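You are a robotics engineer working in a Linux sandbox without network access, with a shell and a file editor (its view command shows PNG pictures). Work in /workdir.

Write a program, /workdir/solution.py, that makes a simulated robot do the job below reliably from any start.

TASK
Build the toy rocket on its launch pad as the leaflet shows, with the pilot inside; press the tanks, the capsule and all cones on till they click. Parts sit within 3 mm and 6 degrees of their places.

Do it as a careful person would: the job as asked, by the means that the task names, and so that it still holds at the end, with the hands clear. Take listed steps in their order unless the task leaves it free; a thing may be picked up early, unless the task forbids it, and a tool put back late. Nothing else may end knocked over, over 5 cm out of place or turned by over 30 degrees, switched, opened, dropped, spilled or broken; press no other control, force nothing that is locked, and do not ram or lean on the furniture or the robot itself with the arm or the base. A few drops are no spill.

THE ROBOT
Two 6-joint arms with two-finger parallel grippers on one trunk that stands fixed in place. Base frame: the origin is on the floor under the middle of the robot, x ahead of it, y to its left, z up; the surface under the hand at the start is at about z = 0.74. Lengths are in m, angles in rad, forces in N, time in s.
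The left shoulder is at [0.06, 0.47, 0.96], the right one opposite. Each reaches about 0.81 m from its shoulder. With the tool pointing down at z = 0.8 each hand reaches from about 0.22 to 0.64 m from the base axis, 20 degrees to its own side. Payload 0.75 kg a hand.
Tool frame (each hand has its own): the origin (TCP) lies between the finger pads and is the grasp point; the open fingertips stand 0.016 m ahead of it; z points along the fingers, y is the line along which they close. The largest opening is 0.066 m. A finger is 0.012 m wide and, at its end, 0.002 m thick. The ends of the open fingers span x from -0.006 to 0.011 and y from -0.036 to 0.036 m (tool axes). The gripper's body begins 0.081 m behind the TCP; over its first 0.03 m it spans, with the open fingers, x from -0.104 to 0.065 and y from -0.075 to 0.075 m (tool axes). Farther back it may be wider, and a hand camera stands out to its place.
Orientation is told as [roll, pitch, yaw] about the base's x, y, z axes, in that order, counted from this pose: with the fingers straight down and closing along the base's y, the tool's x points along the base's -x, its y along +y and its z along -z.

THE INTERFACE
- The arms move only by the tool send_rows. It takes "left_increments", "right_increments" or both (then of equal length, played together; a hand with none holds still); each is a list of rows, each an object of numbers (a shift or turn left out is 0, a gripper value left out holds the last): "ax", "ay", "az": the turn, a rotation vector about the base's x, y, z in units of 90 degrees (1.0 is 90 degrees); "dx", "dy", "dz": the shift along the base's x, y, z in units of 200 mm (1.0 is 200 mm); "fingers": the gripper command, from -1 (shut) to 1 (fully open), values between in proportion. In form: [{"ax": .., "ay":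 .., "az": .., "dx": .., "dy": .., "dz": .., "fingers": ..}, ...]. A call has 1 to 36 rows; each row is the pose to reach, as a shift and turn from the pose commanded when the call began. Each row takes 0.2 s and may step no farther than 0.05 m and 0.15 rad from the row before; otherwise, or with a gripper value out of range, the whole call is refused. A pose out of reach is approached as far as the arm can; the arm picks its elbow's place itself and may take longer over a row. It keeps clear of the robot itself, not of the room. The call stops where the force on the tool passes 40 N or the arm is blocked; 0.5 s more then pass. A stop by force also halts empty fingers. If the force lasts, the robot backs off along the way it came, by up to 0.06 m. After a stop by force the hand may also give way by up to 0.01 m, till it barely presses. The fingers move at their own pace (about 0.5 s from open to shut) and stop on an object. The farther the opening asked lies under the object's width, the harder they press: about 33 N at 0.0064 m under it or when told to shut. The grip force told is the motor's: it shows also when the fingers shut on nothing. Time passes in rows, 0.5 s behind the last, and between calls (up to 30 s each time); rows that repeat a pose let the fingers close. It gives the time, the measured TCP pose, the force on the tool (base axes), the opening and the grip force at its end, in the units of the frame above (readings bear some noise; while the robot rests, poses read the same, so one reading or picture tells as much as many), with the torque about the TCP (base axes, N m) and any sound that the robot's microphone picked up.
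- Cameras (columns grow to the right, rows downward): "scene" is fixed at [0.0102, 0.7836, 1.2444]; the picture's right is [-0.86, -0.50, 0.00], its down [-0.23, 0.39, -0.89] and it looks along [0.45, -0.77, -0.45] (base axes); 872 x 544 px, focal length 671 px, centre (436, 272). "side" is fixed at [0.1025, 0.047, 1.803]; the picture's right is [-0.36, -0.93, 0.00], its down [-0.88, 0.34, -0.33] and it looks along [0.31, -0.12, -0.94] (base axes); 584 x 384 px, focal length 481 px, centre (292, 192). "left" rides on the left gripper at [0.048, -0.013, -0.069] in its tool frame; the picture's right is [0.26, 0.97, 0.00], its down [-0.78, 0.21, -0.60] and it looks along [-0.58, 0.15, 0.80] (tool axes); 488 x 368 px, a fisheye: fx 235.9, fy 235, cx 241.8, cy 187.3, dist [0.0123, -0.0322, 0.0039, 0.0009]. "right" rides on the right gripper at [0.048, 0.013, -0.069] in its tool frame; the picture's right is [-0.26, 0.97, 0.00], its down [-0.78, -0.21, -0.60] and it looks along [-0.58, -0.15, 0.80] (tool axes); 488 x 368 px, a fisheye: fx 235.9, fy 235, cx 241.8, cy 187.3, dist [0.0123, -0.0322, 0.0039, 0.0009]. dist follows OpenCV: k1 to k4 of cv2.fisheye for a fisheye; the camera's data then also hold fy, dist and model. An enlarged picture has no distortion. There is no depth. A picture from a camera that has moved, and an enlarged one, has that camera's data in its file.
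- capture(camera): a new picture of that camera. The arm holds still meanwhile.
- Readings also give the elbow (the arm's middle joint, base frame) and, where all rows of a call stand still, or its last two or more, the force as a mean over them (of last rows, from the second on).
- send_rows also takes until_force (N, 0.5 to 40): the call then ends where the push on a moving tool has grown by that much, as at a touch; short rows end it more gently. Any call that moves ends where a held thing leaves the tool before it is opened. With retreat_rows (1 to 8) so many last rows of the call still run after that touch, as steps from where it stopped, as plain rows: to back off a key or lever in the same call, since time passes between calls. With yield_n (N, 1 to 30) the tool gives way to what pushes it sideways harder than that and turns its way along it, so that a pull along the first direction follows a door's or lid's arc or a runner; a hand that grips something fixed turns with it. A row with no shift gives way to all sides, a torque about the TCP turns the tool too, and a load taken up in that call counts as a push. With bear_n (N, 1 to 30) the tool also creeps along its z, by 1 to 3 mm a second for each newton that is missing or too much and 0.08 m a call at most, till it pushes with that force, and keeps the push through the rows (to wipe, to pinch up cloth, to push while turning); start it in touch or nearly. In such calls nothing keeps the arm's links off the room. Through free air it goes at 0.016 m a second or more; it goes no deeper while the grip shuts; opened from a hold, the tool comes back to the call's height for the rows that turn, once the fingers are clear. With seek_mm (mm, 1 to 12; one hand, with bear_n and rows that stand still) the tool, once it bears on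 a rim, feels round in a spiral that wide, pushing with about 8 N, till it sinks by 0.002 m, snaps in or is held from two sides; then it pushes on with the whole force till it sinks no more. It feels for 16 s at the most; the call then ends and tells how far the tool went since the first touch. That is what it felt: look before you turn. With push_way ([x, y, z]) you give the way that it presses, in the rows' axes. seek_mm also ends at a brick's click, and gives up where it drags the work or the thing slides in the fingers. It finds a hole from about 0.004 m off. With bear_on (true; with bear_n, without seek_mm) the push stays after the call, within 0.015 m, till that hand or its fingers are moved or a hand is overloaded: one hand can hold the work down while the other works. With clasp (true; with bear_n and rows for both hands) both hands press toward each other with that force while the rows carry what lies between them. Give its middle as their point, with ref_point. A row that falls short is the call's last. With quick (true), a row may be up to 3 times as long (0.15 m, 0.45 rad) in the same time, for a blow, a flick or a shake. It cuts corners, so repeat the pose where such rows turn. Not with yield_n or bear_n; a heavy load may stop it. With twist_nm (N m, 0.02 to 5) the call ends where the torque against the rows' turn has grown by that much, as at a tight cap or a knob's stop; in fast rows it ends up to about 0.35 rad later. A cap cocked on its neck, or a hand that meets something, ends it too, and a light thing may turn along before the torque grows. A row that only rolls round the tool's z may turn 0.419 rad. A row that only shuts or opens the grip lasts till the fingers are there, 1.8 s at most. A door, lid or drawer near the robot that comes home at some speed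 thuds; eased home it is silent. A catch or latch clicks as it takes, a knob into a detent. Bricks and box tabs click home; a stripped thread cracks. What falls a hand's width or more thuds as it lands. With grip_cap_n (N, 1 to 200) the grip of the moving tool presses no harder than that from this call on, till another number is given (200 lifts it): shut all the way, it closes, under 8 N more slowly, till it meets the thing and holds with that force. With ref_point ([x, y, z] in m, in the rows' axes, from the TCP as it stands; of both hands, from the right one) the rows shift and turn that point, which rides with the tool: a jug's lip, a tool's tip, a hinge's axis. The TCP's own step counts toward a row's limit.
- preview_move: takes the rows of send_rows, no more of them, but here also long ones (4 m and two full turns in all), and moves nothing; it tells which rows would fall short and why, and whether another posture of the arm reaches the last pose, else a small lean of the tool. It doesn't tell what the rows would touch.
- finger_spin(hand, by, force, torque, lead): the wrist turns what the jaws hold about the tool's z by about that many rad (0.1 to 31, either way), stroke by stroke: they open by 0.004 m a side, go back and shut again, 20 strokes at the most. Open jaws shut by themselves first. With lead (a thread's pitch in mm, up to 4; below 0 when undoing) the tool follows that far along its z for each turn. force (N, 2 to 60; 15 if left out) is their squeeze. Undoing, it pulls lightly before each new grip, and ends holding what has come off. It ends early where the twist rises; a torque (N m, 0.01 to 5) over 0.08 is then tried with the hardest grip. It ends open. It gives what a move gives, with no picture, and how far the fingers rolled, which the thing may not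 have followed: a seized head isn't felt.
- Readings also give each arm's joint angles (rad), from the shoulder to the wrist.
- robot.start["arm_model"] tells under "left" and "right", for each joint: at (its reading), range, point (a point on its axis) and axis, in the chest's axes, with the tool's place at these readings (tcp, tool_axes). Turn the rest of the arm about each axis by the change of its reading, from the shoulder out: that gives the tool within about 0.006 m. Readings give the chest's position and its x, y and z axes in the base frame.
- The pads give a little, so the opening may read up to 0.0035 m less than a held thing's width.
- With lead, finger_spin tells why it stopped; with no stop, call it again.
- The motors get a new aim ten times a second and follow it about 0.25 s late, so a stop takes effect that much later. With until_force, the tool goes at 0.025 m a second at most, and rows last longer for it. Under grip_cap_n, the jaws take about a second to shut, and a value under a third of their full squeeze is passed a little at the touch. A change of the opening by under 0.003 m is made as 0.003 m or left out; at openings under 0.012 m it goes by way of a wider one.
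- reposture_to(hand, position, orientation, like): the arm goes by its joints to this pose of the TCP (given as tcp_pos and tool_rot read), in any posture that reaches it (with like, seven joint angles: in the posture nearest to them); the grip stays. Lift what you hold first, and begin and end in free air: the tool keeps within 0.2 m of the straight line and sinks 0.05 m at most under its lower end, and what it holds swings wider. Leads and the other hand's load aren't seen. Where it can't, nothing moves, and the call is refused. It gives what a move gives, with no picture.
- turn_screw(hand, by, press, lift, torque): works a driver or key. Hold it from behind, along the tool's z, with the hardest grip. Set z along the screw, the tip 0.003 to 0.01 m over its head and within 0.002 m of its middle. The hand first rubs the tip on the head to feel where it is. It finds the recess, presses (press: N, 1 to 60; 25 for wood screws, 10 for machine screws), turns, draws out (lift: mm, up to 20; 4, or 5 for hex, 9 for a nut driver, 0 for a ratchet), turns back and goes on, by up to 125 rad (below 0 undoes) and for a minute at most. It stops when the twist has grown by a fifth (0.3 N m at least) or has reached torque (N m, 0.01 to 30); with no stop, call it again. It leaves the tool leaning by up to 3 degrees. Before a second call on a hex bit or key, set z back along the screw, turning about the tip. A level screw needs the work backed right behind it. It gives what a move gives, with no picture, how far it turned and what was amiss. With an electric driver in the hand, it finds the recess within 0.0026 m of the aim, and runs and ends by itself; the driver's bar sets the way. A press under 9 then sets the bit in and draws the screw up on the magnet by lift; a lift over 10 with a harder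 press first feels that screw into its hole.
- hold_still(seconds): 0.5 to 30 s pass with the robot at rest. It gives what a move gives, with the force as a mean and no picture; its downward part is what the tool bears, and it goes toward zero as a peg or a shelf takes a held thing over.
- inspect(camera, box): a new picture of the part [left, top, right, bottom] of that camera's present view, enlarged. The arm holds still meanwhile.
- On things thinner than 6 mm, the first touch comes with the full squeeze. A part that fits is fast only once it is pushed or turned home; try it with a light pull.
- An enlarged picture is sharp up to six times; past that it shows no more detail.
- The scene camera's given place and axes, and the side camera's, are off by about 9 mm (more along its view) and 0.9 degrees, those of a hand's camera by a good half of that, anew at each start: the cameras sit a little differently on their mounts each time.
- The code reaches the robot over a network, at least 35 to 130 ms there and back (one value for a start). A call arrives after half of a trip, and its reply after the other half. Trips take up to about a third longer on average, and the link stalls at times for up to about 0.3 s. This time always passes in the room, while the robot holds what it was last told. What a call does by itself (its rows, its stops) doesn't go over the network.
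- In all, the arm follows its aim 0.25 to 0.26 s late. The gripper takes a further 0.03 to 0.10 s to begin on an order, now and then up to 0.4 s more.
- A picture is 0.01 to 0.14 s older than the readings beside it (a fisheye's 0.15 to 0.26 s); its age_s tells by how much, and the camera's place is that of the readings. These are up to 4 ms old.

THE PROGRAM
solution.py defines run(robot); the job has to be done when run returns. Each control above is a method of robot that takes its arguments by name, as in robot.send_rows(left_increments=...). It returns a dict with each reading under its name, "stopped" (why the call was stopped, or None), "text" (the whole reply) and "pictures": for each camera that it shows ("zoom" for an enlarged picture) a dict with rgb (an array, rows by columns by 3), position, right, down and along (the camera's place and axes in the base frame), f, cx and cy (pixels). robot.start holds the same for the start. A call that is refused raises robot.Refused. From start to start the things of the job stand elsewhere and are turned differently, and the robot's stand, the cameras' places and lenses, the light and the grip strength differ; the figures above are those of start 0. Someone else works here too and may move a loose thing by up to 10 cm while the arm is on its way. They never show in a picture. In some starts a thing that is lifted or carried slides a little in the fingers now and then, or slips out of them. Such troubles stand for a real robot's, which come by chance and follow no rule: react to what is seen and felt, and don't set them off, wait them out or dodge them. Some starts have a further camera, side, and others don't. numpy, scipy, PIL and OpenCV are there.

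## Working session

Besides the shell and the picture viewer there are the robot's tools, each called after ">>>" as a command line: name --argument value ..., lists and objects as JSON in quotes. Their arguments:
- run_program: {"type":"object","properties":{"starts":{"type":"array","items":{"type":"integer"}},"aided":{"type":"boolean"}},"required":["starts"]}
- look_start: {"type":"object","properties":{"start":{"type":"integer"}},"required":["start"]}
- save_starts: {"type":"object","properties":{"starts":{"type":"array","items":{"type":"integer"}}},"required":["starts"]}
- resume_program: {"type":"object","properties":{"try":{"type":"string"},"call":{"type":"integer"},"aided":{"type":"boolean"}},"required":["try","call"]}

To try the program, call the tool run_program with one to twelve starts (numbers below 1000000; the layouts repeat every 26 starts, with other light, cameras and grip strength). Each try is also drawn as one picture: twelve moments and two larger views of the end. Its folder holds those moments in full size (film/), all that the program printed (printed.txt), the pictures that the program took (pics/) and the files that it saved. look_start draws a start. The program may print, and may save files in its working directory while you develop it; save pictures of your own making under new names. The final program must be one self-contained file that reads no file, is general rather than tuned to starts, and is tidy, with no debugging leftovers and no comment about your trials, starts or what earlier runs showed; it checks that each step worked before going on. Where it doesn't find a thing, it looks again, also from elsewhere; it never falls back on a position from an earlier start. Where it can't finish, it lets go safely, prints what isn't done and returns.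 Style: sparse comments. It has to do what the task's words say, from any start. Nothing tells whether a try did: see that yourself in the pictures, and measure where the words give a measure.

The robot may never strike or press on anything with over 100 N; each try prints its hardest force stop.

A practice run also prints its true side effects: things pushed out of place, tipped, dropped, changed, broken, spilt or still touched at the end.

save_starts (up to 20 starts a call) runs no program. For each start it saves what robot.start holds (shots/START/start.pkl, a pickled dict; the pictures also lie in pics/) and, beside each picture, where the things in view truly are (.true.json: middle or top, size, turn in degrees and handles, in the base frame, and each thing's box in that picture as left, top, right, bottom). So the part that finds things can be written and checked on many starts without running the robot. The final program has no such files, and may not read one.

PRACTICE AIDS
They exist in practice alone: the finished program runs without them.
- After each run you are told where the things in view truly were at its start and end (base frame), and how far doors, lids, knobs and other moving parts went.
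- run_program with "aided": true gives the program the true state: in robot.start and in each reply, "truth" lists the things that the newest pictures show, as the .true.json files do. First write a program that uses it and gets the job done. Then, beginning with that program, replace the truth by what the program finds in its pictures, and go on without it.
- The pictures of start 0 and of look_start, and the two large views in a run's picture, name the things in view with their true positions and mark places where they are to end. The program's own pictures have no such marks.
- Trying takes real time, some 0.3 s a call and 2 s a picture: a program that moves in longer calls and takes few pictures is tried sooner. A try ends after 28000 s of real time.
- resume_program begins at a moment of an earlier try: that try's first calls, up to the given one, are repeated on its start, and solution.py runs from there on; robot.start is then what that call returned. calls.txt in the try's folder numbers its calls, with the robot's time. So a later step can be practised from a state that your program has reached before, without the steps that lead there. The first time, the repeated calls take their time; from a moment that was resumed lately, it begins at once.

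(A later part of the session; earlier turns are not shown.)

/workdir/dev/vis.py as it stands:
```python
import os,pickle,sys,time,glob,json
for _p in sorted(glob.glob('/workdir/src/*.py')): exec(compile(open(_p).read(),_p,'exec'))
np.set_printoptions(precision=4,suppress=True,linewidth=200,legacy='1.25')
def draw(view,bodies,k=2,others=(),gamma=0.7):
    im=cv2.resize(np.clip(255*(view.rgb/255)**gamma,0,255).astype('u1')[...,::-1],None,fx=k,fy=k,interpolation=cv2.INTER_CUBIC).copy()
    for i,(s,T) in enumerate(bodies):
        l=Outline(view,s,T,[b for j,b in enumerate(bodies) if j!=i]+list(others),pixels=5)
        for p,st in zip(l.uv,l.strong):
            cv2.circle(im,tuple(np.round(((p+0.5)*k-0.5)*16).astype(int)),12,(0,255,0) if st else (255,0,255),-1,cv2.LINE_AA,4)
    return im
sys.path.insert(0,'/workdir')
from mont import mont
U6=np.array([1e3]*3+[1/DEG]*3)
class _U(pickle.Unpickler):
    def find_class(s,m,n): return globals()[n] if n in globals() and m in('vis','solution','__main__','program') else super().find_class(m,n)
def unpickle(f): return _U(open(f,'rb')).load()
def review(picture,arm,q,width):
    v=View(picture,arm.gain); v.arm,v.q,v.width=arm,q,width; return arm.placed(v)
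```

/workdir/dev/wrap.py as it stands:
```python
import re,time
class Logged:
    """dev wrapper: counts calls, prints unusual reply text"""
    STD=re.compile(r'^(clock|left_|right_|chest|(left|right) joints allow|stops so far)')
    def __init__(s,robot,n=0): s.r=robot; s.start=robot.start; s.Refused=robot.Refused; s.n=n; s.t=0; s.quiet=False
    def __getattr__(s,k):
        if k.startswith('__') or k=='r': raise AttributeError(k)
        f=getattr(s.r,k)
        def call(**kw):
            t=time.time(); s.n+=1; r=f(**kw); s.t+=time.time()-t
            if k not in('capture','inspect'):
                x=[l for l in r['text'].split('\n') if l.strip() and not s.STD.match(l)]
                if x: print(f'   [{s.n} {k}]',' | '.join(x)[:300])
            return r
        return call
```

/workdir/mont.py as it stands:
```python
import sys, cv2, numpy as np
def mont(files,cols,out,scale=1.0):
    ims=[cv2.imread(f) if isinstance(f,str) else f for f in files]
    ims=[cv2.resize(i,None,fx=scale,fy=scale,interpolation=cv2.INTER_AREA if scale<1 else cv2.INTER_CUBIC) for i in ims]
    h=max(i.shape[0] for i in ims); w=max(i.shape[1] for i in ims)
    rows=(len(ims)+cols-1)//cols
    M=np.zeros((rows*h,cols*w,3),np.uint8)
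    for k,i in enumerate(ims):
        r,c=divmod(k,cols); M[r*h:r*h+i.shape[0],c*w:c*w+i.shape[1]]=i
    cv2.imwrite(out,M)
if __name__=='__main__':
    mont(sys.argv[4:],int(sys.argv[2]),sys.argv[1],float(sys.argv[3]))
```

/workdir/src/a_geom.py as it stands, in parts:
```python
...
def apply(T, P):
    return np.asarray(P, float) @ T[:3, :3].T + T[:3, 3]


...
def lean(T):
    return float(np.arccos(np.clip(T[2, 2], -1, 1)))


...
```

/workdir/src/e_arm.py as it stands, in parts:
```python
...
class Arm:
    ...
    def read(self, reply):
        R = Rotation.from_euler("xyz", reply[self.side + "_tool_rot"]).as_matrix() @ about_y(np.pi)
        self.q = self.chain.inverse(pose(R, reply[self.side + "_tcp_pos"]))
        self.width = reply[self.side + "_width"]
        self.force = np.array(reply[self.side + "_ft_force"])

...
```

>>> run_program --starts '[0,1,2,4,5,6,7,8,11,24]'

```text
start 0: the program ran to its end; ended at 1055 s after 600 calls; force stops 0; side effects: none; picture: runs/026_start0/film.png
truly, at the start (base frame, m): launch pad middle [0.454, -0.064, 0.768], turned -80.0 degrees; engine bell middle [0.379, 0.411, 0.754], turned 82.0 degrees; tail section middle [0.361, 0.303, 0.773], turned -5.0 degrees; rocket fin middle [0.37, -0.288, 0.777], turned -78.0 degrees; rocket fin middle [0.395, -0.405, 0.777], turned -78.0 degrees; rocket fin middle [0.421, -0.277, 0.777], turned -78.0 degrees; rocket fin middle [0.446, -0.394, 0.777], turned -78.0 degrees; side booster middle [0.538, -0.212, 0.805], turned -78.0 degrees; side booster middle [0.58, -0.408, 0.805], turned -78.0 degrees; booster yoke middle [0.518, -0.319, 0.763], turned -78.0 degrees; toy pilot middle [0.526, 0.288, 0.762], turned -69.0 degrees; fuel tank middle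 [0.368, 0.177, 0.774], turned -90.0 degrees; booster cone middle [0.473, -0.226, 0.761], turned -78.0 degrees; booster cone middle [0.309, -0.259, 0.758], turned -41.0 degrees; oxygen tank middle [0.577, 0.384, 0.767], turned -15.0 degrees; adapter cone middle [0.452, 0.265, 0.761], turned -90.0 degrees
truly, at the end (base frame, m): launch pad middle [0.365, -0.018, 0.768], turned 151.0 degrees; engine bell middle [0.365, -0.019, 0.766], turned 109.0 degrees; tail section middle [0.365, -0.019, 0.803], turned -119.0 degrees; rocket fin middle [0.402, -0.008, 0.788], turned 16.0 degrees; rocket fin middle [0.375, -0.055, 0.788], turned -74.0 degrees; rocket fin middle [0.355, 0.018, 0.788], turned 106.0 degrees; rocket fin middle [0.328, -0.029, 0.788], turned -164.0 degrees; side booster middle [0.401, -0.039, 0.815], turned -32.0 degrees; side booster middle [0.329, 0.002, 0.815], turned -69.0 degrees; booster yoke middle [0.365, -0.018, 0.863], turned -29.0 degrees; toy pilot middle [0.522, 0.288, 0.762], turned -70.0 degrees; fuel tank middle [0.365, -0.019, 0.848], turned -59.0 degrees; booster cone middle [0.401, -0.039, 0.881], turned -124.0 degrees; booster cone middle [0.329, 0.002, 0.881], turned 152.0 degrees; oxygen tank middle [0.365, -0.019, 0.887], turned -60.0 degrees; adapter cone middle [0.365, -0.019, 0.913], turned -59.0 degrees
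15 built; 6 troubles; 211, in sight
    raise Trouble(f"the {part.kind.name} is not where it was")
vis.Trouble: the pilot is not where it was

start 1: the program ran to its end; ended at 1003 s after 628 calls; force stops 0; side effects: none; picture: runs/026_start1/film.png
truly, at the start (base frame, m): launch pad middle [0.605, 0.034, 0.768], turned -82.0 degrees; engine bell middle [0.655, 0.422, 0.756], turned -158.0 degrees; tail section middle [0.46, 0.292, 0.773], turned -82.0 degrees; rocket fin middle [0.466, -0.18, 0.777], turned -95.0 degrees; rocket fin middle [0.455, -0.3, 0.777], turned -95.0 degrees; rocket fin middle [0.517, -0.185, 0.777], turned -95.0 degrees; rocket fin middle [0.507, -0.304, 0.777], turned -95.0 degrees; side booster middle [0.648, -0.157, 0.805], turned -95.0 degrees; side booster middle [0.631, -0.357, 0.805], turned -95.0 degrees; booster yoke middle [0.598, -0.253, 0.763], turned -95.0 degrees; toy pilot middle [0.559, 0.366, 0.762], turned 41.0 degrees; fuel tank middle [0.472, 0.205, 0.774], turned -82.0 degrees; booster cone middle [0.582, -0.152, 0.761], turned -95.0 degrees; booster cone middle [0.463, -0.411, 0.755], turned -149.0 degrees; oxygen tank middle [0.537, 0.43, 0.767], turned 41.0 degrees; adapter cone middle [0.543, 0.303, 0.761], turned -82.0 degrees
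truly, at the end (base frame, m): launch pad middle [0.416, 0.016, 0.768], turned 147.0 degrees; engine bell middle [0.417, 0.016, 0.766], turned -26.0 degrees; tail section middle [0.416, 0.015, 0.803], turned 147.0 degrees; rocket fin middle [0.454, 0.023, 0.788], turned 12.0 degrees; rocket fin middle [0.424, -0.022, 0.788], turned -78.0 degrees; rocket fin middle [0.408, 0.053, 0.788], turned 102.0 degrees; rocket fin middle [0.379, 0.008, 0.788], turned -168.0 degrees; side booster middle [0.382, 0.038, 0.815], turned -96.0 degrees; side booster middle [0.451, -0.007, 0.815], turned -55.0 degrees; booster yoke middle [0.416, 0.015, 0.863], turned -33.0 degrees; toy pilot middle [0.416, 0.015, 0.948], turned 61.0 degrees; fuel tank middle [0.416, 0.015, 0.848], turned -87.0 degrees; booster cone middle [0.382, 0.038, 0.881], turned -69.0 degrees; booster cone middle [0.451, -0.007, 0.881], turned 133.0 degrees; oxygen tank middle [0.416, 0.015, 0.887], turned 51.0 degrees; adapter cone middle [0.416, 0.015, 0.913], turned -162.0 degrees
17 built; 3 troubles; ALL DONE[]

start 2: the program ran to its end; ended at 1043 s after 608 calls; force stops 0; side effects: none; picture: runs/026_start2/film.png
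truly, at the start (base frame, m): launch pad middle [0.54, -0.008, 0.768], turned -70.0 degrees; engine bell middle [0.437, 0.408, 0.754], turned 126.0 degrees; tail section middle [0.468, 0.265, 0.773], turned -90.0 degrees; rocket fin middle [0.454, -0.244, 0.777], turned -88.0 degrees; rocket fin middle [0.459, -0.364, 0.777], turned -88.0 degrees; rocket fin middle [0.506, -0.242, 0.777], turned -88.0 degrees; rocket fin middle [0.511, -0.362, 0.777], turned -88.0 degrees; side booster middle [0.633, -0.198, 0.805], turned -88.0 degrees; side booster middle [0.641, -0.398, 0.805], turned -88.0 degrees; booster yoke middle [0.595, -0.299, 0.763], turned -88.0 degrees; toy pilot middle [0.634, 0.309, 0.762], turned -90.0 degrees; fuel tank middle [0.468, 0.177, 0.774], turned -90.0 degrees; booster cone middle [0.409, -0.424, 0.758], turned -64.0 degrees; booster cone middle [0.547, -0.444, 0.759], turned 85.0 degrees; oxygen tank middle [0.539, 0.395, 0.767], turned 77.0 degrees; adapter cone middle [0.576, 0.292, 0.761], turned -52.0 degrees
truly, at the end (base frame, m): launch pad middle [0.43, -0.024, 0.768], turned 142.0 degrees; engine bell middle [0.431, -0.024, 0.766], turned 167.0 degrees; tail section middle [0.43, -0.024, 0.803], turned 141.0 degrees; rocket fin middle [0.434, -0.062, 0.788], turned -84.0 degrees; rocket fin middle [0.426, 0.014, 0.788], turned 96.0 degrees; rocket fin middle [0.392, -0.029, 0.788], turned -174.0 degrees; side booster middle [0.398, 0.001, 0.815], turned -61.0 degrees; side booster middle [0.462, -0.049, 0.815], turned -13.0 degrees; booster yoke middle [0.43, -0.024, 0.863], turned -38.0 degrees; toy pilot middle [0.63, 0.309, 0.762], turned -91.0 degrees; fuel tank middle [0.43, -0.024, 0.848], turned -157.0 degrees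; booster cone middle [0.398, 0.001, 0.881], turned 165.0 degrees; booster cone middle [0.462, -0.049, 0.881], turned 177.0 degrees; oxygen tank middle [0.43, -0.024, 0.887], turned 85.0 degrees; adapter cone middle [0.43, -0.024, 0.913], turned -149.0 degrees; crew capsule middle [0.43, -0.024, 0.935], turned -66.0 degrees
15 built; 8 troubles; 211, in sight
    raise Trouble(f"the {part.kind.name} is not where it was")
vis.Trouble: the pilot is not where it was

start 4: the program ran to its end; ended at 1038 s after 575 calls; force stops 0; side effects: none; picture: runs/026_start4/film.png
truly, at the start (base frame, m): launch pad middle [0.478, 0.012, 0.768], turned -79.0 degrees; engine bell middle [0.367, 0.378, 0.756], turned -96.0 degrees; tail section middle [0.359, 0.29, 0.773], turned -96.0 degrees; rocket fin middle [0.363, -0.244, 0.777], turned -88.0 degrees; rocket fin middle [0.368, -0.364, 0.777], turned -88.0 degrees; rocket fin middle [0.415, -0.242, 0.777], turned -88.0 degrees; rocket fin middle [0.42, -0.362, 0.777], turned -88.0 degrees; side booster middle [0.541, -0.198, 0.805], turned -88.0 degrees; side booster middle [0.549, -0.398, 0.805], turned -88.0 degrees; booster yoke middle [0.503, -0.3, 0.763], turned -88.0 degrees; toy pilot middle [0.542, 0.259, 0.762], turned -174.0 degrees; fuel tank middle [0.35, 0.202, 0.774], turned -96.0 degrees; booster cone middle [0.314, -0.318, 0.758], turned 13.0 degrees; booster cone middle [0.437, -0.436, 0.761], turned 74.0 degrees; oxygen tank middle [0.486, 0.363, 0.767], turned 161.0 degrees; adapter cone middle [0.442, 0.282, 0.761], turned -96.0 degrees
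truly, at the end (base frame, m): launch pad middle [0.376, -0.015, 0.768], turned 148.0 degrees; engine bell middle [0.377, -0.015, 0.766], turned -61.0 degrees; tail section middle [0.376, -0.015, 0.803], turned 147.0 degrees; rocket fin middle [0.413, -0.007, 0.788], turned 12.0 degrees; rocket fin middle [0.384, -0.053, 0.788], turned -78.0 degrees; rocket fin middle [0.368, 0.022, 0.788], turned 102.0 degrees; rocket fin middle [0.339, -0.024, 0.788], turned -168.0 degrees; side booster middle [0.411, -0.037, 0.815], turned -58.0 degrees; side booster middle [0.342, 0.008, 0.815], turned -37.0 degrees; booster yoke middle [0.376, -0.015, 0.863], turned -33.0 degrees; toy pilot middle [0.533, 0.262, 0.762], turned -174.0 degrees; fuel tank middle [0.376, -0.015, 0.848], turned -173.0 degrees; booster cone middle [0.342, 0.008, 0.881], turned -40.0 degrees; booster cone middle [0.411, -0.037, 0.883], turned 27.0 degrees; oxygen tank middle [0.376, -0.015, 0.887], turned 176.0 degrees; adapter cone middle [0.376, -0.015, 0.913], turned -68.0 degrees
15 built; 7 troubles; 211, in sight
    raise Trouble(f"the {part.kind.name} is not where it was")
vis.Trouble: the pilot is not where it was

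start 5: the program ran to its end; ended at 623 s after 377 calls; force stops 0; side effects: none; picture: runs/026_start5/film.png
truly, at the start (base frame, m): launch pad middle [0.619, 0.086, 0.768], turned -101.0 degrees; engine bell middle [0.632, 0.504, 0.755], turned 160.0 degrees; tail section middle [0.468, 0.365, 0.773], turned -90.0 degrees; rocket fin middle [0.465, -0.144, 0.777], turned -90.0 degrees; rocket fin middle [0.465, -0.264, 0.777], turned -90.0 degrees; rocket fin middle [0.517, -0.145, 0.777], turned -90.0 degrees; rocket fin middle [0.517, -0.265, 0.777], turned -90.0 degrees; side booster middle [0.646, -0.107, 0.805], turned -90.0 degrees; side booster middle [0.645, -0.307, 0.805], turned -90.0 degrees; booster yoke middle [0.603, -0.206, 0.763], turned -90.0 degrees; toy pilot middle [0.631, 0.374, 0.762], turned -16.0 degrees; fuel tank middle [0.468, 0.277, 0.774], turned -90.0 degrees; booster cone middle [0.429, -0.362, 0.755], turned 36.0 degrees; booster cone middle [0.533, -0.35, 0.759], turned -86.0 degrees; oxygen tank middle [0.461, 0.509, 0.766], turned 122.0 degrees; adapter cone middle [0.552, 0.365, 0.761], turned -90.0 degrees
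truly, at the end (base frame, m): launch pad middle [0.426, 0.024, 0.768], turned 147.0 degrees; engine bell middle [0.426, 0.024, 0.766], turned -128.0 degrees; tail section middle [0.426, 0.024, 0.803], turned 147.0 degrees; rocket fin middle [0.463, 0.031, 0.788], turned 12.0 degrees; rocket fin middle [0.434, -0.014, 0.788], turned -78.0 degrees; rocket fin middle [0.418, 0.061, 0.788], turned 102.0 degrees; rocket fin middle [0.388, 0.015, 0.788], turned -168.0 degrees; side booster middle [0.636, -0.109, 0.806], turned -84.0 degrees; side booster middle [0.461, 0.002, 0.816], turned -51.0 degrees; booster yoke middle [0.595, -0.209, 0.763], turned -89.0 degrees; toy pilot middle [0.625, 0.374, 0.762], turned -17.0 degrees; fuel tank middle [0.426, 0.024, 0.848], turned -153.0 degrees; booster cone middle [0.429, -0.362, 0.755], turned 36.0 degrees; booster cone middle [0.529, -0.355, 0.758], turned -80.0 degrees; oxygen tank middle [0.457, 0.511, 0.766], turned 119.0 degrees; adapter cone middle [0.545, 0.366, 0.761], turned -91.0 degrees
8 built; 6 troubles;    raise Trouble(f"the fingers did not close on the {kind.name}")
vis.Trouble: the fingers did not close on the booster

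start 6: the program ran to its end; ended at 1030 s after 589 calls; force stops 0; side effects: none; picture: runs/026_start6/film.png
truly, at the start (base frame, m): launch pad middle [0.556, 0.002, 0.768], turned -111.0 degrees; engine bell middle [0.6, 0.367, 0.756], turned 103.0 degrees; tail section middle [0.399, 0.321, 0.773], turned 170.0 degrees; rocket fin middle [0.406, -0.25, 0.777], turned -88.0 degrees; rocket fin middle [0.411, -0.37, 0.777], turned -88.0 degrees; rocket fin middle [0.458, -0.248, 0.777], turned -88.0 degrees; rocket fin middle [0.463, -0.368, 0.777], turned -88.0 degrees; side booster middle [0.584, -0.204, 0.805], turned -88.0 degrees; side booster middle [0.593, -0.404, 0.805], turned -88.0 degrees; booster yoke middle [0.546, -0.306, 0.763], turned -88.0 degrees; toy pilot middle [0.58, 0.286, 0.762], turned 129.0 degrees; fuel tank middle [0.418, 0.177, 0.774], turned -90.0 degrees; booster cone middle [0.518, -0.207, 0.761], turned -88.0 degrees; booster cone middle [0.502, -0.44, 0.761], turned -159.0 degrees; oxygen tank middle [0.462, 0.413, 0.765], turned 70.0 degrees; adapter cone middle [0.518, 0.32, 0.761], turned -74.0 degrees
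truly, at the end (base frame, m): launch pad middle [0.387, -0.013, 0.768], turned 147.0 degrees; engine bell middle [0.387, -0.013, 0.766], turned -121.0 degrees; tail section middle [0.387, -0.013, 0.803], turned 58.0 degrees; rocket fin middle [0.424, -0.005, 0.788], turned 13.0 degrees; rocket fin middle [0.395, -0.05, 0.788], turned -77.0 degrees; rocket fin middle [0.378, 0.024, 0.788], turned 103.0 degrees; rocket fin middle [0.35, -0.022, 0.788], turned -167.0 degrees; side booster middle [0.352, 0.009, 0.815], turned -103.0 degrees; side booster middle [0.422, -0.035, 0.815], turned -74.0 degrees; booster yoke middle [0.387, -0.013, 0.863], turned -32.0 degrees; toy pilot middle [0.387, -0.013, 0.948], turned 122.0 degrees; fuel tank middle [0.387, -0.013, 0.848], turned -62.0 degrees; booster cone middle [0.422, -0.035, 0.881], turned -88.0 degrees; booster cone middle [0.352, 0.009, 0.881], turned -77.0 degrees; oxygen tank middle [0.387, -0.013, 0.887], turned -23.0 degrees; adapter cone middle [0.387, -0.013, 0.913], turned -31.0 degrees
17 built; 5 troubles; ALL DONE[]

start 7: the program ran to its end; ended at 941 s after 552 calls; force stops 0; side effects: none; picture: runs/026_start7/film.png
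truly, at the start (base frame, m): launch pad middle [0.526, 0.017, 0.768], turned -96.0 degrees; engine bell middle [0.407, 0.362, 0.754], turned -48.0 degrees; tail section middle [0.473, 0.259, 0.773], turned -86.0 degrees; rocket fin middle [0.478, -0.201, 0.777], turned -108.0 degrees; rocket fin middle [0.44, -0.315, 0.777], turned -108.0 degrees; rocket fin middle [0.527, -0.217, 0.777], turned -108.0 degrees; rocket fin middle [0.49, -0.331, 0.777], turned -108.0 degrees; side booster middle [0.661, -0.22, 0.805], turned -108.0 degrees; side booster middle [0.599, -0.41, 0.805], turned -108.0 degrees; booster yoke middle [0.59, -0.302, 0.763], turned -108.0 degrees; toy pilot middle [0.62, 0.173, 0.762], turned 136.0 degrees; fuel tank middle [0.479, 0.171, 0.774], turned -86.0 degrees; booster cone middle [0.598, -0.199, 0.761], turned -108.0 degrees; booster cone middle [0.498, -0.403, 0.761], turned 144.0 degrees; oxygen tank middle [0.597, 0.347, 0.767], turned 12.0 degrees; adapter cone middle [0.557, 0.265, 0.761], turned -86.0 degrees
truly, at the end (base frame, m): launch pad middle [0.422, -0.035, 0.768], turned 143.0 degrees; engine bell middle [0.422, -0.035, 0.766], turned -143.0 degrees; tail section middle [0.422, -0.035, 0.803], turned 143.0 degrees; rocket fin middle [0.46, -0.031, 0.788], turned 8.0 degrees; rocket fin middle [0.428, -0.073, 0.788], turned -82.0 degrees; rocket fin middle [0.417, 0.002, 0.788], turned 98.0 degrees; rocket fin middle [0.384, -0.041, 0.788], turned -172.0 degrees; side booster middle [0.39, -0.01, 0.815], turned -143.0 degrees; side booster middle [0.455, -0.059, 0.815], turned -26.0 degrees; booster yoke middle [0.422, -0.035, 0.863], turned 143.0 degrees; toy pilot middle [0.608, 0.173, 0.762], turned 135.0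 degrees; fuel tank middle [0.422, -0.035, 0.848], turned -62.0 degrees; booster cone middle [0.455, -0.059, 0.881], turned -129.0 degrees; booster cone middle [0.39, -0.01, 0.881], turned -162.0 degrees; oxygen tank middle [0.422, -0.035, 0.887], turned 5.0 degrees; adapter cone middle [0.422, -0.035, 0.913], turned -78.0 degrees
15 built; 6 troubles; 211, in sight
    raise Trouble(f"the {part.kind.name} is not where it was")
vis.Trouble: the pilot is not where it was

start 8: the program ran to its end; ended at 1167 s after 682 calls; force stops 0; side effects: none; picture: runs/026_start8/film.png
truly, at the start (base frame, m): launch pad middle [0.524, 0.008, 0.768], turned -94.0 degrees; engine bell middle [0.472, 0.45, 0.756], turned 12.0 degrees; tail section middle [0.464, 0.32, 0.773], turned -98.0 degrees; rocket fin middle [0.464, -0.184, 0.777], turned -90.0 degrees; rocket fin middle [0.464, -0.304, 0.777], turned -90.0 degrees; rocket fin middle [0.516, -0.184, 0.777], turned -90.0 degrees; rocket fin middle [0.516, -0.304, 0.777], turned -90.0 degrees; side booster middle [0.644, -0.146, 0.805], turned -90.0 degrees; side booster middle [0.644, -0.346, 0.805], turned -90.0 degrees; booster yoke middle [0.602, -0.246, 0.763], turned -90.0 degrees; toy pilot middle [0.6, 0.21, 0.762], turned 176.0 degrees; fuel tank middle [0.453, 0.233, 0.774], turned -98.0 degrees; booster cone middle [0.408, -0.243, 0.758], turned -154.0 degrees; booster cone middle [0.43, -0.325, 0.761], turned 80.0 degrees; oxygen tank middle [0.613, 0.403, 0.767], turned 4.0 degrees; adapter cone middle [0.548, 0.309, 0.761], turned -98.0 degrees
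truly, at the end (base frame, m): launch pad middle [0.425, -0.018, 0.768], turned 147.0 degrees; engine bell middle [0.425, -0.017, 0.766], turned -167.0 degrees; tail section middle [0.426, -0.018, 0.803], turned -33.0 degrees; rocket fin middle [0.417, 0.019, 0.788], turned 102.0 degrees; rocket fin middle [0.434, -0.055, 0.788], turned -78.0 degrees; rocket fin middle [0.463, -0.01, 0.788], turned 12.0 degrees; rocket fin middle [0.388, -0.026, 0.788], turned -168.0 degrees; side booster middle [0.391, 0.005, 0.815], turned -83.0 degrees; side booster middle [0.459, -0.04, 0.815], turned -34.0 degrees; booster yoke middle [0.425, -0.018, 0.863], turned -33.0 degrees; toy pilot middle [0.426, -0.017, 0.948], turned 98.0 degrees; fuel tank middle [0.426, -0.018, 0.848], turned -160.0 degrees; booster cone middle [0.459, -0.04, 0.881], turned 56.0 degrees; booster cone middle [0.391, 0.005, 0.881], turned 138.0 degrees; oxygen tank middle [0.426, -0.018, 0.887], turned 1.0 degrees; adapter cone middle [0.426, -0.018, 0.913], turned 168.0 degrees
17 built; 6 troubles; ALL DONE[]

start 11: the program ran to its end; ended at 891 s after 549 calls; force stops 0; side effects: none; picture: runs/026_start11/film.png
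truly, at the start (base frame, m): launch pad middle [0.369, -0.041, 0.768], turned -108.0 degrees; engine bell middle [0.519, 0.317, 0.756], turned -115.0 degrees; tail section middle [0.318, 0.215, 0.773], turned -90.0 degrees; rocket fin middle [0.321, -0.324, 0.777], turned -99.0 degrees; rocket fin middle [0.302, -0.442, 0.777], turned -99.0 degrees; rocket fin middle [0.372, -0.332, 0.777], turned -99.0 degrees; rocket fin middle [0.353, -0.45, 0.777], turned -99.0 degrees; side booster middle [0.505, -0.314, 0.805], turned -99.0 degrees; side booster middle [0.473, -0.512, 0.805], turned -99.0 degrees; booster yoke middle [0.447, -0.406, 0.763], turned -99.0 degrees; toy pilot middle [0.465, 0.237, 0.762], turned -111.0 degrees; fuel tank middle [0.318, 0.127, 0.774], turned -90.0 degrees; booster cone middle [0.27, -0.49, 0.761], turned 137.0 degrees; booster cone middle [0.345, -0.507, 0.761], turned 126.0 degrees; oxygen tank middle [0.426, 0.361, 0.765], turned 169.0 degrees; adapter cone middle [0.402, 0.215, 0.761], turned -90.0 degrees
truly, at the end (base frame, m): launch pad middle [0.387, -0.039, 0.768], turned 139.0 degrees; engine bell middle [0.387, -0.039, 0.766], turned 8.0 degrees; tail section middle [0.386, -0.039, 0.803], turned 139.0 degrees; rocket fin middle [0.425, -0.037, 0.788], turned 4.0 degrees; rocket fin middle [0.348, -0.041, 0.788], turned -176.0 degrees; rocket fin middle [0.384, -0.001, 0.788], turned 94.0 degrees; rocket fin middle [0.389, -0.077, 0.788], turned -86.0 degrees; side booster middle [0.418, -0.065, 0.815], turned -17.0 degrees; side booster middle [0.356, -0.012, 0.815], turned -3.0 degrees; booster yoke middle [0.387, -0.039, 0.863], turned -41.0 degrees; toy pilot middle [0.387, -0.039, 0.948], turned 167.0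 degrees; fuel tank middle [0.386, -0.039, 0.848], turned -40.0 degrees; booster cone middle [0.356, -0.012, 0.881], turned 157.0 degrees; booster cone middle [0.418, -0.065, 0.881], turned 58.0 degrees; oxygen tank middle [0.386, -0.039, 0.887], turned 58.0 degrees; adapter cone middle [0.386, -0.039, 0.913], turned -25.0 degrees
17 built; 0 troubles; ALL DONE[]

start 24: the program ran to its end; ended at 1017 s after 592 calls; force stops 0; side effects: none; picture: runs/026_start24/film.png
truly, at the start (base frame, m): launch pad middle [0.61, -0.05, 0.768], turned -112.0 degrees; engine bell middle [0.454, 0.409, 0.756], turned -152.0 degrees; tail section middle [0.47, 0.276, 0.773], turned -94.0 degrees; rocket fin middle [0.476, -0.242, 0.777], turned -91.0 degrees; rocket fin middle [0.473, -0.362, 0.777], turned -91.0 degrees; rocket fin middle [0.528, -0.243, 0.777], turned -91.0 degrees; rocket fin middle [0.525, -0.363, 0.777], turned -91.0 degrees; side booster middle [0.656, -0.207, 0.805], turned -91.0 degrees; side booster middle [0.652, -0.407, 0.805], turned -91.0 degrees; booster yoke middle [0.612, -0.306, 0.763], turned -91.0 degrees; toy pilot middle [0.61, 0.17, 0.762], turned -137.0 degrees; fuel tank middle [0.464, 0.189, 0.774], turned -94.0 degrees; booster cone middle [0.424, -0.214, 0.758], turned 163.0 degrees; booster cone middle [0.449, -0.46, 0.755], turned 104.0 degrees; oxygen tank middle [0.56, 0.358, 0.767], turned -94.0 degrees; adapter cone middle [0.554, 0.271, 0.761], turned -94.0 degrees
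truly, at the end (base frame, m): launch pad middle [0.421, -0.033, 0.768], turned 143.0 degrees; engine bell middle [0.421, -0.033, 0.766], turned -80.0 degrees; tail section middle [0.421, -0.034, 0.803], turned 143.0 degrees; rocket fin middle [0.416, 0.004, 0.788], turned 98.0 degrees; rocket fin middle [0.426, -0.071, 0.788], turned -82.0 degrees; rocket fin middle [0.459, -0.029, 0.788], turned 8.0 degrees; rocket fin middle [0.383, -0.039, 0.788], turned -172.0 degrees; side booster middle [0.388, -0.008, 0.815], turned -88.0 degrees; side booster middle [0.454, -0.058, 0.815], turned -36.0 degrees; booster yoke middle [0.421, -0.033, 0.863], turned -38.0 degrees; toy pilot middle [0.601, 0.172, 0.762], turned -138.0 degrees; fuel tank middle [0.421, -0.034, 0.848], turned -160.0 degrees; booster cone middle [0.454, -0.058, 0.883], turned 99.0 degrees; booster cone middle [0.388, -0.008, 0.881], turned 38.0 degrees; oxygen tank middle [0.421, -0.034, 0.887], turned -71.0 degrees; adapter cone middle [0.421, -0.034, 0.913], turned -176.0 degrees
15 built; 9 troubles; 211, in sight
    raise Trouble(f"the {part.kind.name} is not where it was")
vis.Trouble: the pilot is not where it was
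```

```bash
cd /workdir; for s in 0 1 2 4 5 6 7 8 11 24; do echo "--- $s"; awk '/^==/{last=$2" "$4} /^Trouble/{print "  after " last ": " $0} /stopped|heard: [^s]/{print $0}' runs/026_start$s/log.txt | cut -c1-150 | uniq -c; done
```

```text
--- 0
      6   after capsule 529: Trouble: the pilot is not where it was.
--- 1
      1   after explored 34: Trouble: the fingers did not close on the pad.
      1   after pad 87: Trouble: the bell and the rocket do not show as they should.
      1   after booster 386: Trouble: the booster is not where it was.
--- 2
      1   after explored 34: Trouble: the fingers did not close on the pad.
      1   after booster 324: Trouble: the fingers did not close on the booster.
      6   after capsule 522: Trouble: the pilot is not where it was.
--- 4
      1   after explored 34: Trouble: the fingers did not close on the pad.
      1    [380 send_rows] heard: pop
      6   after capsule 494: Trouble: the pilot is not where it was.
--- 5
      6   after booster 326: Trouble: the fingers did not close on the booster.
--- 6
      4   after explored 34: Trouble: the fingers did not close on the pad.
      1   after booster 339: Trouble: the fingers did not close on the booster.
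--- 7
      6   after capsule 481: Trouble: the pilot is not where it was.
--- 8
      1   after fuel 335: Trouble: the fingers did not close on the booster.
      5   after booster 373: Trouble: the fingers did not close on the booster.
--- 11
--- 24
      1   after fuel 273: Trouble: the fingers did not close on the booster.
      1   after booster 311: Trouble: the fingers did not close on the booster.
      1   after yoke 368: Trouble: the right arm does not get there.
      6   after capsule 519: Trouble: the pilot is not where it was.
```

```bash
cd /workdir; for s in 4 24; do echo "--- $s"; sed -n '/== yoke/,/== oxygen/p' runs/026_start$s/log.txt | cut -c1-120 | head -62; done
```

```text
--- 4
== yoke call 355 cpu 71 wall 798 mem 254
     sight cone 0.81 [-15.3  -2.4   1.7  -0.   -0.3   0. ]
     sight cone 0.77 [ 0.3  0.7 -0.2  0.3  0.1  0. ]
     sight cone 0.65 [-0.7 -0.   0.3 -0.5 -0.5 -0. ]
       0.75 0.63 [ 0.   1.6 24.2  5.1 -2.  -0.1] [-0.2  1.4  2.7]
       0.77 0.64 [-0.7 -0.7 12.3 -0.4 -0.3  0.1] [-1.8  0.3  2.5]
       0.77 0.64 [ 0.1  0.2 14.2  0.1 -0.1  0.3] [0.6 1.1 2.4]
     enter
       0.75 0.61 [ 0.3  0.1  1.4 -0.9  0.5  0.2] [-0.5 -0.4  3. ]
     down
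       0.75 0.60 [ 0.2  0.6  0.9 -0.6  0.7 -0.1] [2.1 2.  5. ]
     push 10 [-2.3 -0.5 13.6]
     push 16 [-3.7 -1.1 19.4]
     push 22 [ 3.2  5.  26.7]
     push 28 [ 0.9  3.2 32.8]
   [379 send_rows] heard: snap
     push 33 [-5.4 -2.4 35.1]
   [380 send_rows] heard: pop
     check [-0.4  0.5  0.9 -0.2 -0.2  0. ] 0.66 0.80
== cone call 385 cpu 75 wall 873 mem 254
     sight cone 0.75 [-16.3   0.9  -0.2  -1.3   0.   -0.3]
     sight cone 0.81 [-0.1 -0.5  0.6 -1.2 -0.  -0.3]
     sight cone 0.64 [-0.4 -0.2 -0.3 -0.8 -1.8 -0.3]
     sight cone 0.71 [-0.  -0.3 -0.  -0.4 -0.9 -0.1]
       0.80 0.62 [ 1.3  1.9 47.   0.8 -0.8 -0.3] [0.5 0.1 3.3]
       0.78 0.59 [ 0.5 -0.2 23.1 -0.4 -0.1 -0.2] [1.1 1.1 2.3]
       0.79 0.59 [ 0.2 -0.1 14.2 -0.1  0.1 -0.1] [0.9 1.4 2.6]
     enter
       0.78 0.58 [ 0.2  0.5  1.9 -0.3  0.3 -0.2] [-0.1  0.7  2.1]
     down
       0.76 0.57 [ 0.   0.7  0.7  0.   0.4 -0.1] [1.6 1.7 4.6]
   [406 send_rows] heard: snap
     push 10 [ 2.7  4.5 15.1]
     check [-0.2  0.7 -0.3 -0.1 -0.1 -0. ] 0.69 0.83
== cone call 412 cpu 80 wall 934 mem 278
     sight oxygen 0.66 [-4.5  1.4 -0.1 -0.2 -0.  -0. ]
     sight oxygen 0.67 [ 0.2  0.1  0.2  0.  -0.  -0. ]
     sight oxygen 0.63 [-0.1 -0.1 -0.1 -0.1 -0.1  0. ]
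       0.71 0.59 [-1.   4.4 48.8 -0.9 -0.3  0.1] [-0.3  0.9  1.4]
       0.70 0.60 [-0.2  0.5 25.2  0.2  0.  -0.1] [1.5 0.2 2.5]
       0.71 0.59 [-0.4 -0.8 14.5  0.2  0.  -0.1] [ 0.7 -0.1  1.5]
       0.70 0.61 [-0.8 -0.5 16.5 -0.1 -0.   0.1] [ 0.3 -0.6  3.3]
       0.71 0.61 [ 0.6 -0.5 14.4 -0.5 -0.2  0. ] [ 1.2 -0.8  2.8]
     enter
       0.70 0.59 [ 0.1  0.3  3.1 -0.4 -0.1 -0.1] [0.6 1.4 2.6]
     down
       0.69 0.58 [ 0.2 -0.4  1.4 -0.7 -0.3 -0.1] [1.  0.  3.9]
     push 10 [ 3.2 -1.8 13.7]
   [437 send_rows] heard: snap
     push 16 [ 2.1 -0.9 20.5]
     check [-0.   0.1  0.4 -0.4 -0.  -0. ] 0.63 0.76
== oxygen call 443 cpu 88 wall 1009 mem 281
--- 24
== yoke call 368 cpu 72 wall 787 mem 250
     sight cone 0.57 [-24.2  -1.1   9.2 -16.6   9.1  -3. ]
     sight cone 0.63 [  2.7  -1.6  -8.7  11.  -15.   -0.4]
     sight cone 0.73 [ 0.2  1.2 -1.6  0.3 -2.   0.1]
     sight cone 0.63 [ 0.7  0.1  1.1 -0.4 -0.5 -0.1]
     sight cone 0.62 [-0.3  0.  -0.1 -0.  -0.1 -0. ]
     sight cone 0.63 [ 0.3 -0.2  0.   0.   0.   0. ]
     sight cone 0.63 [ 0.   0.3 -0.2 -0.   0.  -0. ]
       0.75 0.57 [ 0.4 -1.3 22.2  0.9  5.9  0. ] [0.7 1.4 3.4]
       0.70 0.61 [ 1.6 -0.5 10.5 -0.3 -0.4 -0.4] [0.4 0.9 3.2]
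       0.75 0.61 [ 0.7  0.4 12.2 -0.1  0.  -0.1] [0.6 1.3 3. ]
       0.74 0.62 [-0.5  0.4 14.   0.  -0.   0.1] [1.1 2.1 2.6]
     enter
       0.73 0.61 [-0.1  0.2  2.2 -0.2 -0.3 -0. ] [0.7 0.7 3. ]
     down
       0.73 0.62 [ 0.2  0.6  0.7  0.1 -0.4 -0.2] [1.4 1.1 4.1]
     push 10 [ 2.5  4.5 15.3]
     push 16 [-2.6 -2.2 18.6]
     push 22 [ 0.8 -0.1 26.2]
     push 28 [-1.3 -3.1 31.6]
     push 33 [ 6.6  6.2 38.2]
     push 10 [ 1.7  2.3 15.6]
     push 16 [ 0.8  2.1 21.8]
     push 22 [ 1.8 -1.4 27.4]
     push 28 [-0.2 -1.6 33.7]
Trouble: the right arm does not get there.
     check [-0.3  0.7  0.5 -0.2 -0.2  0. ] 0.64 0.80
== cone call 416 cpu 78 wall 917 mem 250
     sight cone 0.72 [ 1.   2.2  0.9  0.1 -0.1  0. ]
     sight cone 0.54 [-0.  -0.2  1.  -0.3 -0.2 -0. ]
       0.73 0.58 [ 0.  -0.1 46.9 -0.4 -0.2  0. ] [0.2 1.8 3. ]
       0.75 0.58 [ 0.3 -0.5 24.5 -0.6 -0.2 -0. ] [-0.7 -0.4  1.7]
       0.74 0.57 [ 0.3 -0.1 13.   0.1 -0.2 -0.1] [-1.3 -0.1  2. ]
     enter
       0.73 0.58 [ 0.4  0.3  2.9  0.3  0.  -0.1] [0.8 1.7 2.6]
     down
       0.73 0.59 [ 0.4  1.   0.7  0.8 -0.1 -0.1] [1.7 3.5 6.7]
     push 10 [ 1.1  5.  15.3]
   [435 send_rows] heard: snap
     push 16 [ 2.   4.8 22. ]
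     check [-0.4  0.5 -0.3  0.1 -0.3  0. ] 0.61 0.83
== cone call 441 cpu 83 wall 974 mem 271
     sight oxygen 0.75 [-2.4  1.1  0.3 -0.2  0.4 -0. ]
     sight oxygen 0.70 [-0.1  0.1  0.4 -0.  -0.1 -0. ]
       0.76 0.64 [ 1.2  2.7 48.7 -0.1  0.  -0. ] [ 0.7 -0.1  2.4]
       0.76 0.59 [ 0.3  0.5 25.9 -0.1 -0.   0.4] [ 1.  -2.1  2.4]
       0.77 0.60 [-0.2 -0.5 15.2  0.1  0.1  0.1] [ 1.4 -1.3  2.7]
     enter
       0.74 0.52 [-0.3 -0.8  3.5  0.1  0.   0.1] [ 1.3 -1.6  2.8]
     down
       0.73 0.51 [-0.1 -1.1  1.2 -0.2 -0.3  0. ] [ 2.6 -1.5  5.7]
     push 10 [ 2.1 -1.9 13.4]
   [460 send_rows] heard: snap
     push 16 [ 3.8 -4.3 20. ]
     check [-0.  -0.1  0.2 -0.1  0.   0. ] 0.62 0.78
== oxygen call 466 cpu 88 wall 1038 mem 298
```

```bash
cd /workdir; python - <<'E'
from mont import mont
import glob
fs=[f'runs/026_start4/ov/{n:04d}.jpg' for n in (361,374,385)]+sorted(glob.glob('runs/026_start24/ov/039*.jpg'))[-2:]+sorted(glob.glob('runs/026_start24/ov/041[0-6].jpg'))[-1:]
import os; print([f for f in fs if os.path.exists(f)]); mont([f for f in fs if os.path.exists(f)],3,'v/a.png',0.68)
E
ls runs/026_start4/ov | sed -n '/035[5-9]\|03[67]/p' | grep jpg | tr '\n' ' '; awk '$1>=374 && $1<=383' runs/026_start4/lag.txt | awk '{print $1,$NF,$(NF-1)}'; awk '$1>=394 && $1<=412' runs/026_start24/lag.txt | awk '{print $1,$NF,$(NF-1)}' | tr '\n' ';'
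```

```text
['runs/026_start4/ov/0374.jpg', 'runs/026_start4/ov/0385.jpg', 'runs/026_start24/ov/0395.jpg', 'runs/026_start24/ov/0397.jpg', 'runs/026_start24/ov/0416.jpg']
0036.jpg 0355.jpg 0358.jpg 0360.jpg 0362.jpg 0365.jpg 0367.jpg 0369.jpg 0372.jpg 0374.jpg 375 0.0247 13.6
376 0.0246 19.4
377 0.0246 26.7
378 0.0246 32.8
379 0.0246 35.1
380 0.0246 3.1
381 0.0246 4.9
382 0.0396 2.9
383 0.0396 -3.4
394 0.0255 3.0;396 0.0255 4.1;398 0.0248 15.3;399 0.0248 18.6;400 0.0248 26.2;401 0.0248 31.6;402 0.0248 38.2;403 0.0248 4.9;404 0.0248 11.8;405 0.0248 15.6;406 0.0248 21.8;407 0.0248 27.4;408 0.0248 33.7;409 0.0248 38.3;410 0.0248 0.0;411 0.0399 1.2;412 0.0399 -3.9;
```

View /workdir/v/a.png

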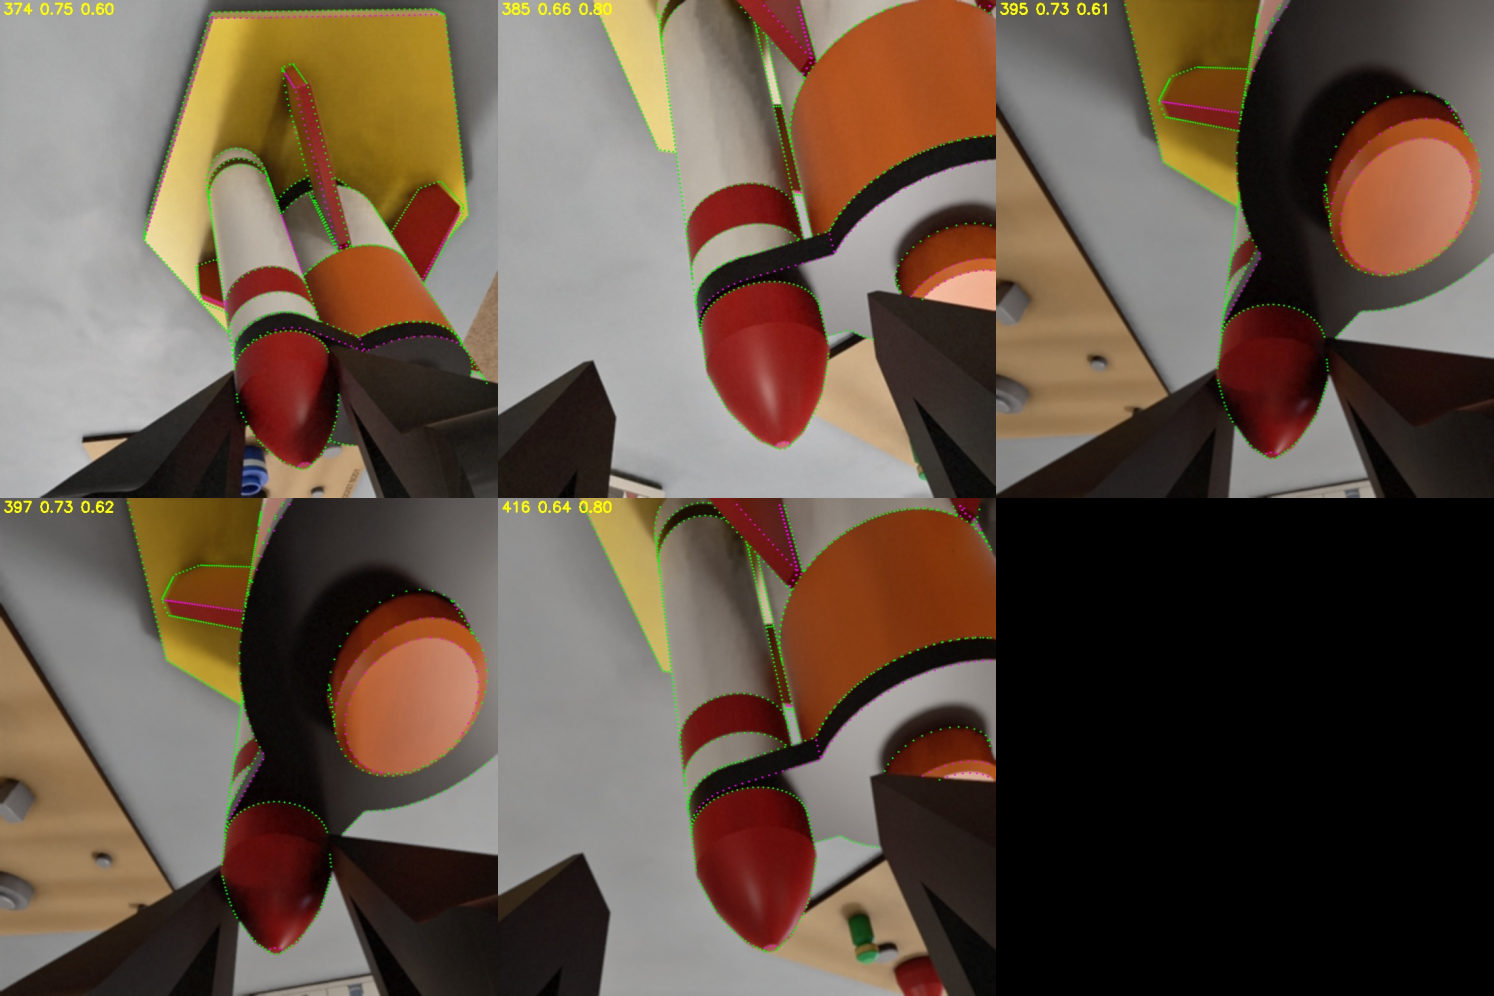

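```bash
cd /workdir/dev; cat > t_low.py <<'E'
from dbg import *
import re
for d in sorted(glob.glob(f'/workdir/runs/{sys.argv[1]}_start*')):
    log=open(d+'/log.txt').read(); out=[]
    prev=0
    for m in re.finditer(r'== (\w+) call (\d+)',log):
        name,n=m[1],int(m[2]); seg=log[prev:m.start()]; prev=m.end()
        if name in('explored','pad') : continue
        if len(sys.argv)>2 and name not in sys.argv[2:]: continue
        fs=[f for f in sorted(glob.glob(d+'/ov/*.pkl')) if int(f[-8:-4])<n]
        pic,P,tool,w,gain,fits,built=unpickle(fs[-1]); T=dict(fits).get(name)
        if T is None: continue
        H=inv(T)@tool; tips=apply(H,np.array([[x,s*w/2,0.016] for x in(-.002,.0088) for s in(-1,1)]))
        out.append(f"{name} low {tips[:,2].min()*1e3:.1f} tip {(apply(H,FINGERTIP)*1e3).round(1)} tilt {180-lean(H)/DEG:.0f} w {w*1e3:.1f} F {(re.findall(r'push (..)',seg) or ['-'])[-1]}")
    print(d[-8:]); print('   '+'\n   '.join(out))
E
python t_low.py 026 cone nose adapter
```

```text
6_start0
   cone low 2.6 tip [-0.3  0.2  8.1] tilt 14 w 24.9 F 16
   cone low 2.9 tip [-0.1 -0.4  8.9] tilt 23 w 24.9 F 16
   adapter low 2.4 tip [ 0.4 -2.2  8.4] tilt 21 w 50.6 F 22
6_start1
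   cone low 1.2 tip [-0.2 -0.5  7.5] tilt 28 w 24.6 F 16
   cone low 1.5 tip [-0.6 -0.1  7.4] tilt 22 w 24.8 F 16
   adapter low 1.5 tip [ 0.9 -0.   7.4] tilt 21 w 50.7 F 16
   nose low 1.9 tip [ 0.1 -0.7  8. ] tilt 20 w 36.7 F 22
_start11
   cone low 3.1 tip [-0.5 -0.2  7.8] tilt 7 w 24.9 F 16
   cone low 2.4 tip [-0.3  1.7  7.9] tilt 14 w 24.9 F 16
   adapter low 1.2 tip [-0.2  0.1  7.6] tilt 28 w 51.0 F 16
   nose low 2.7 tip [ 2.5 -5.1  9.8] tilt 49 w 36.4 F 16
6_start2
   cone low 1.4 tip [0.  0.5 7.3] tilt 22 w 24.8 F 16
   cone low 1.2 tip [-0.3  0.   7.1] tilt 21 w 24.8 F 16
   adapter low 1.5 tip [0.3 0.1 7.9] tilt 28 w 50.8 F 22
_start24
   cone low 1.5 tip [0.1 2.3 8.6] tilt 23 w 25.5 F 28
   cone low 1.8 tip [-0.   1.   7.8] tilt 22 w 24.5 F 16
   adapter low 1.3 tip [ 0.2 -0.1  7.7] tilt 28 w 50.8 F 16
6_start4
   cone low -0.0 tip [ 1.1 -0.9  6.7] tilt 21 w 25.0 F 33
   cone low 1.8 tip [-0.4 -0.1  8. ] tilt 22 w 24.7 F 10
   adapter low 5.3 tip [-0.1 -0.7 11.1] tilt 20 w 50.6 F 16
6_start5
   
6_start6
   cone low 1.8 tip [0.2 0.3 7.7] tilt 22 w 24.8 F 16
   cone low 1.5 tip [ 0.8 -2.1  6.9] tilt 14 w 25.1 F 16
   adapter low 0.2 tip [-0.4 -0.9  6.1] tilt 22 w 51.2 F 16
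   nose low 1.9 tip [ 1.3 -2.5  8.2] tilt 29 w 37.0 F 16
6_start7
   cone low 1.1 tip [-1.3 -0.4  7. ] tilt 22 w 25.0 F 16
   cone low 1.8 tip [ 1.  -0.6  7.7] tilt 21 w 24.6 F 22
   adapter low 1.8 tip [ 0.5 -1.4  8.1] tilt 28 w 50.7 F 16
6_start8
   cone low 1.9 tip [-1.9  0.7  8.1] tilt 21 w 25.0 F 22
   cone low 2.0 tip [0.5 0.  7.9] tilt 22 w 24.7 F 16
   adapter low 2.3 tip [0.5 0.3 8.6] tilt 28 w 50.7 F 22
   nose low 3.1 tip [ 1.  -0.2  9.7] tilt 30 w 36.9 F 16
```

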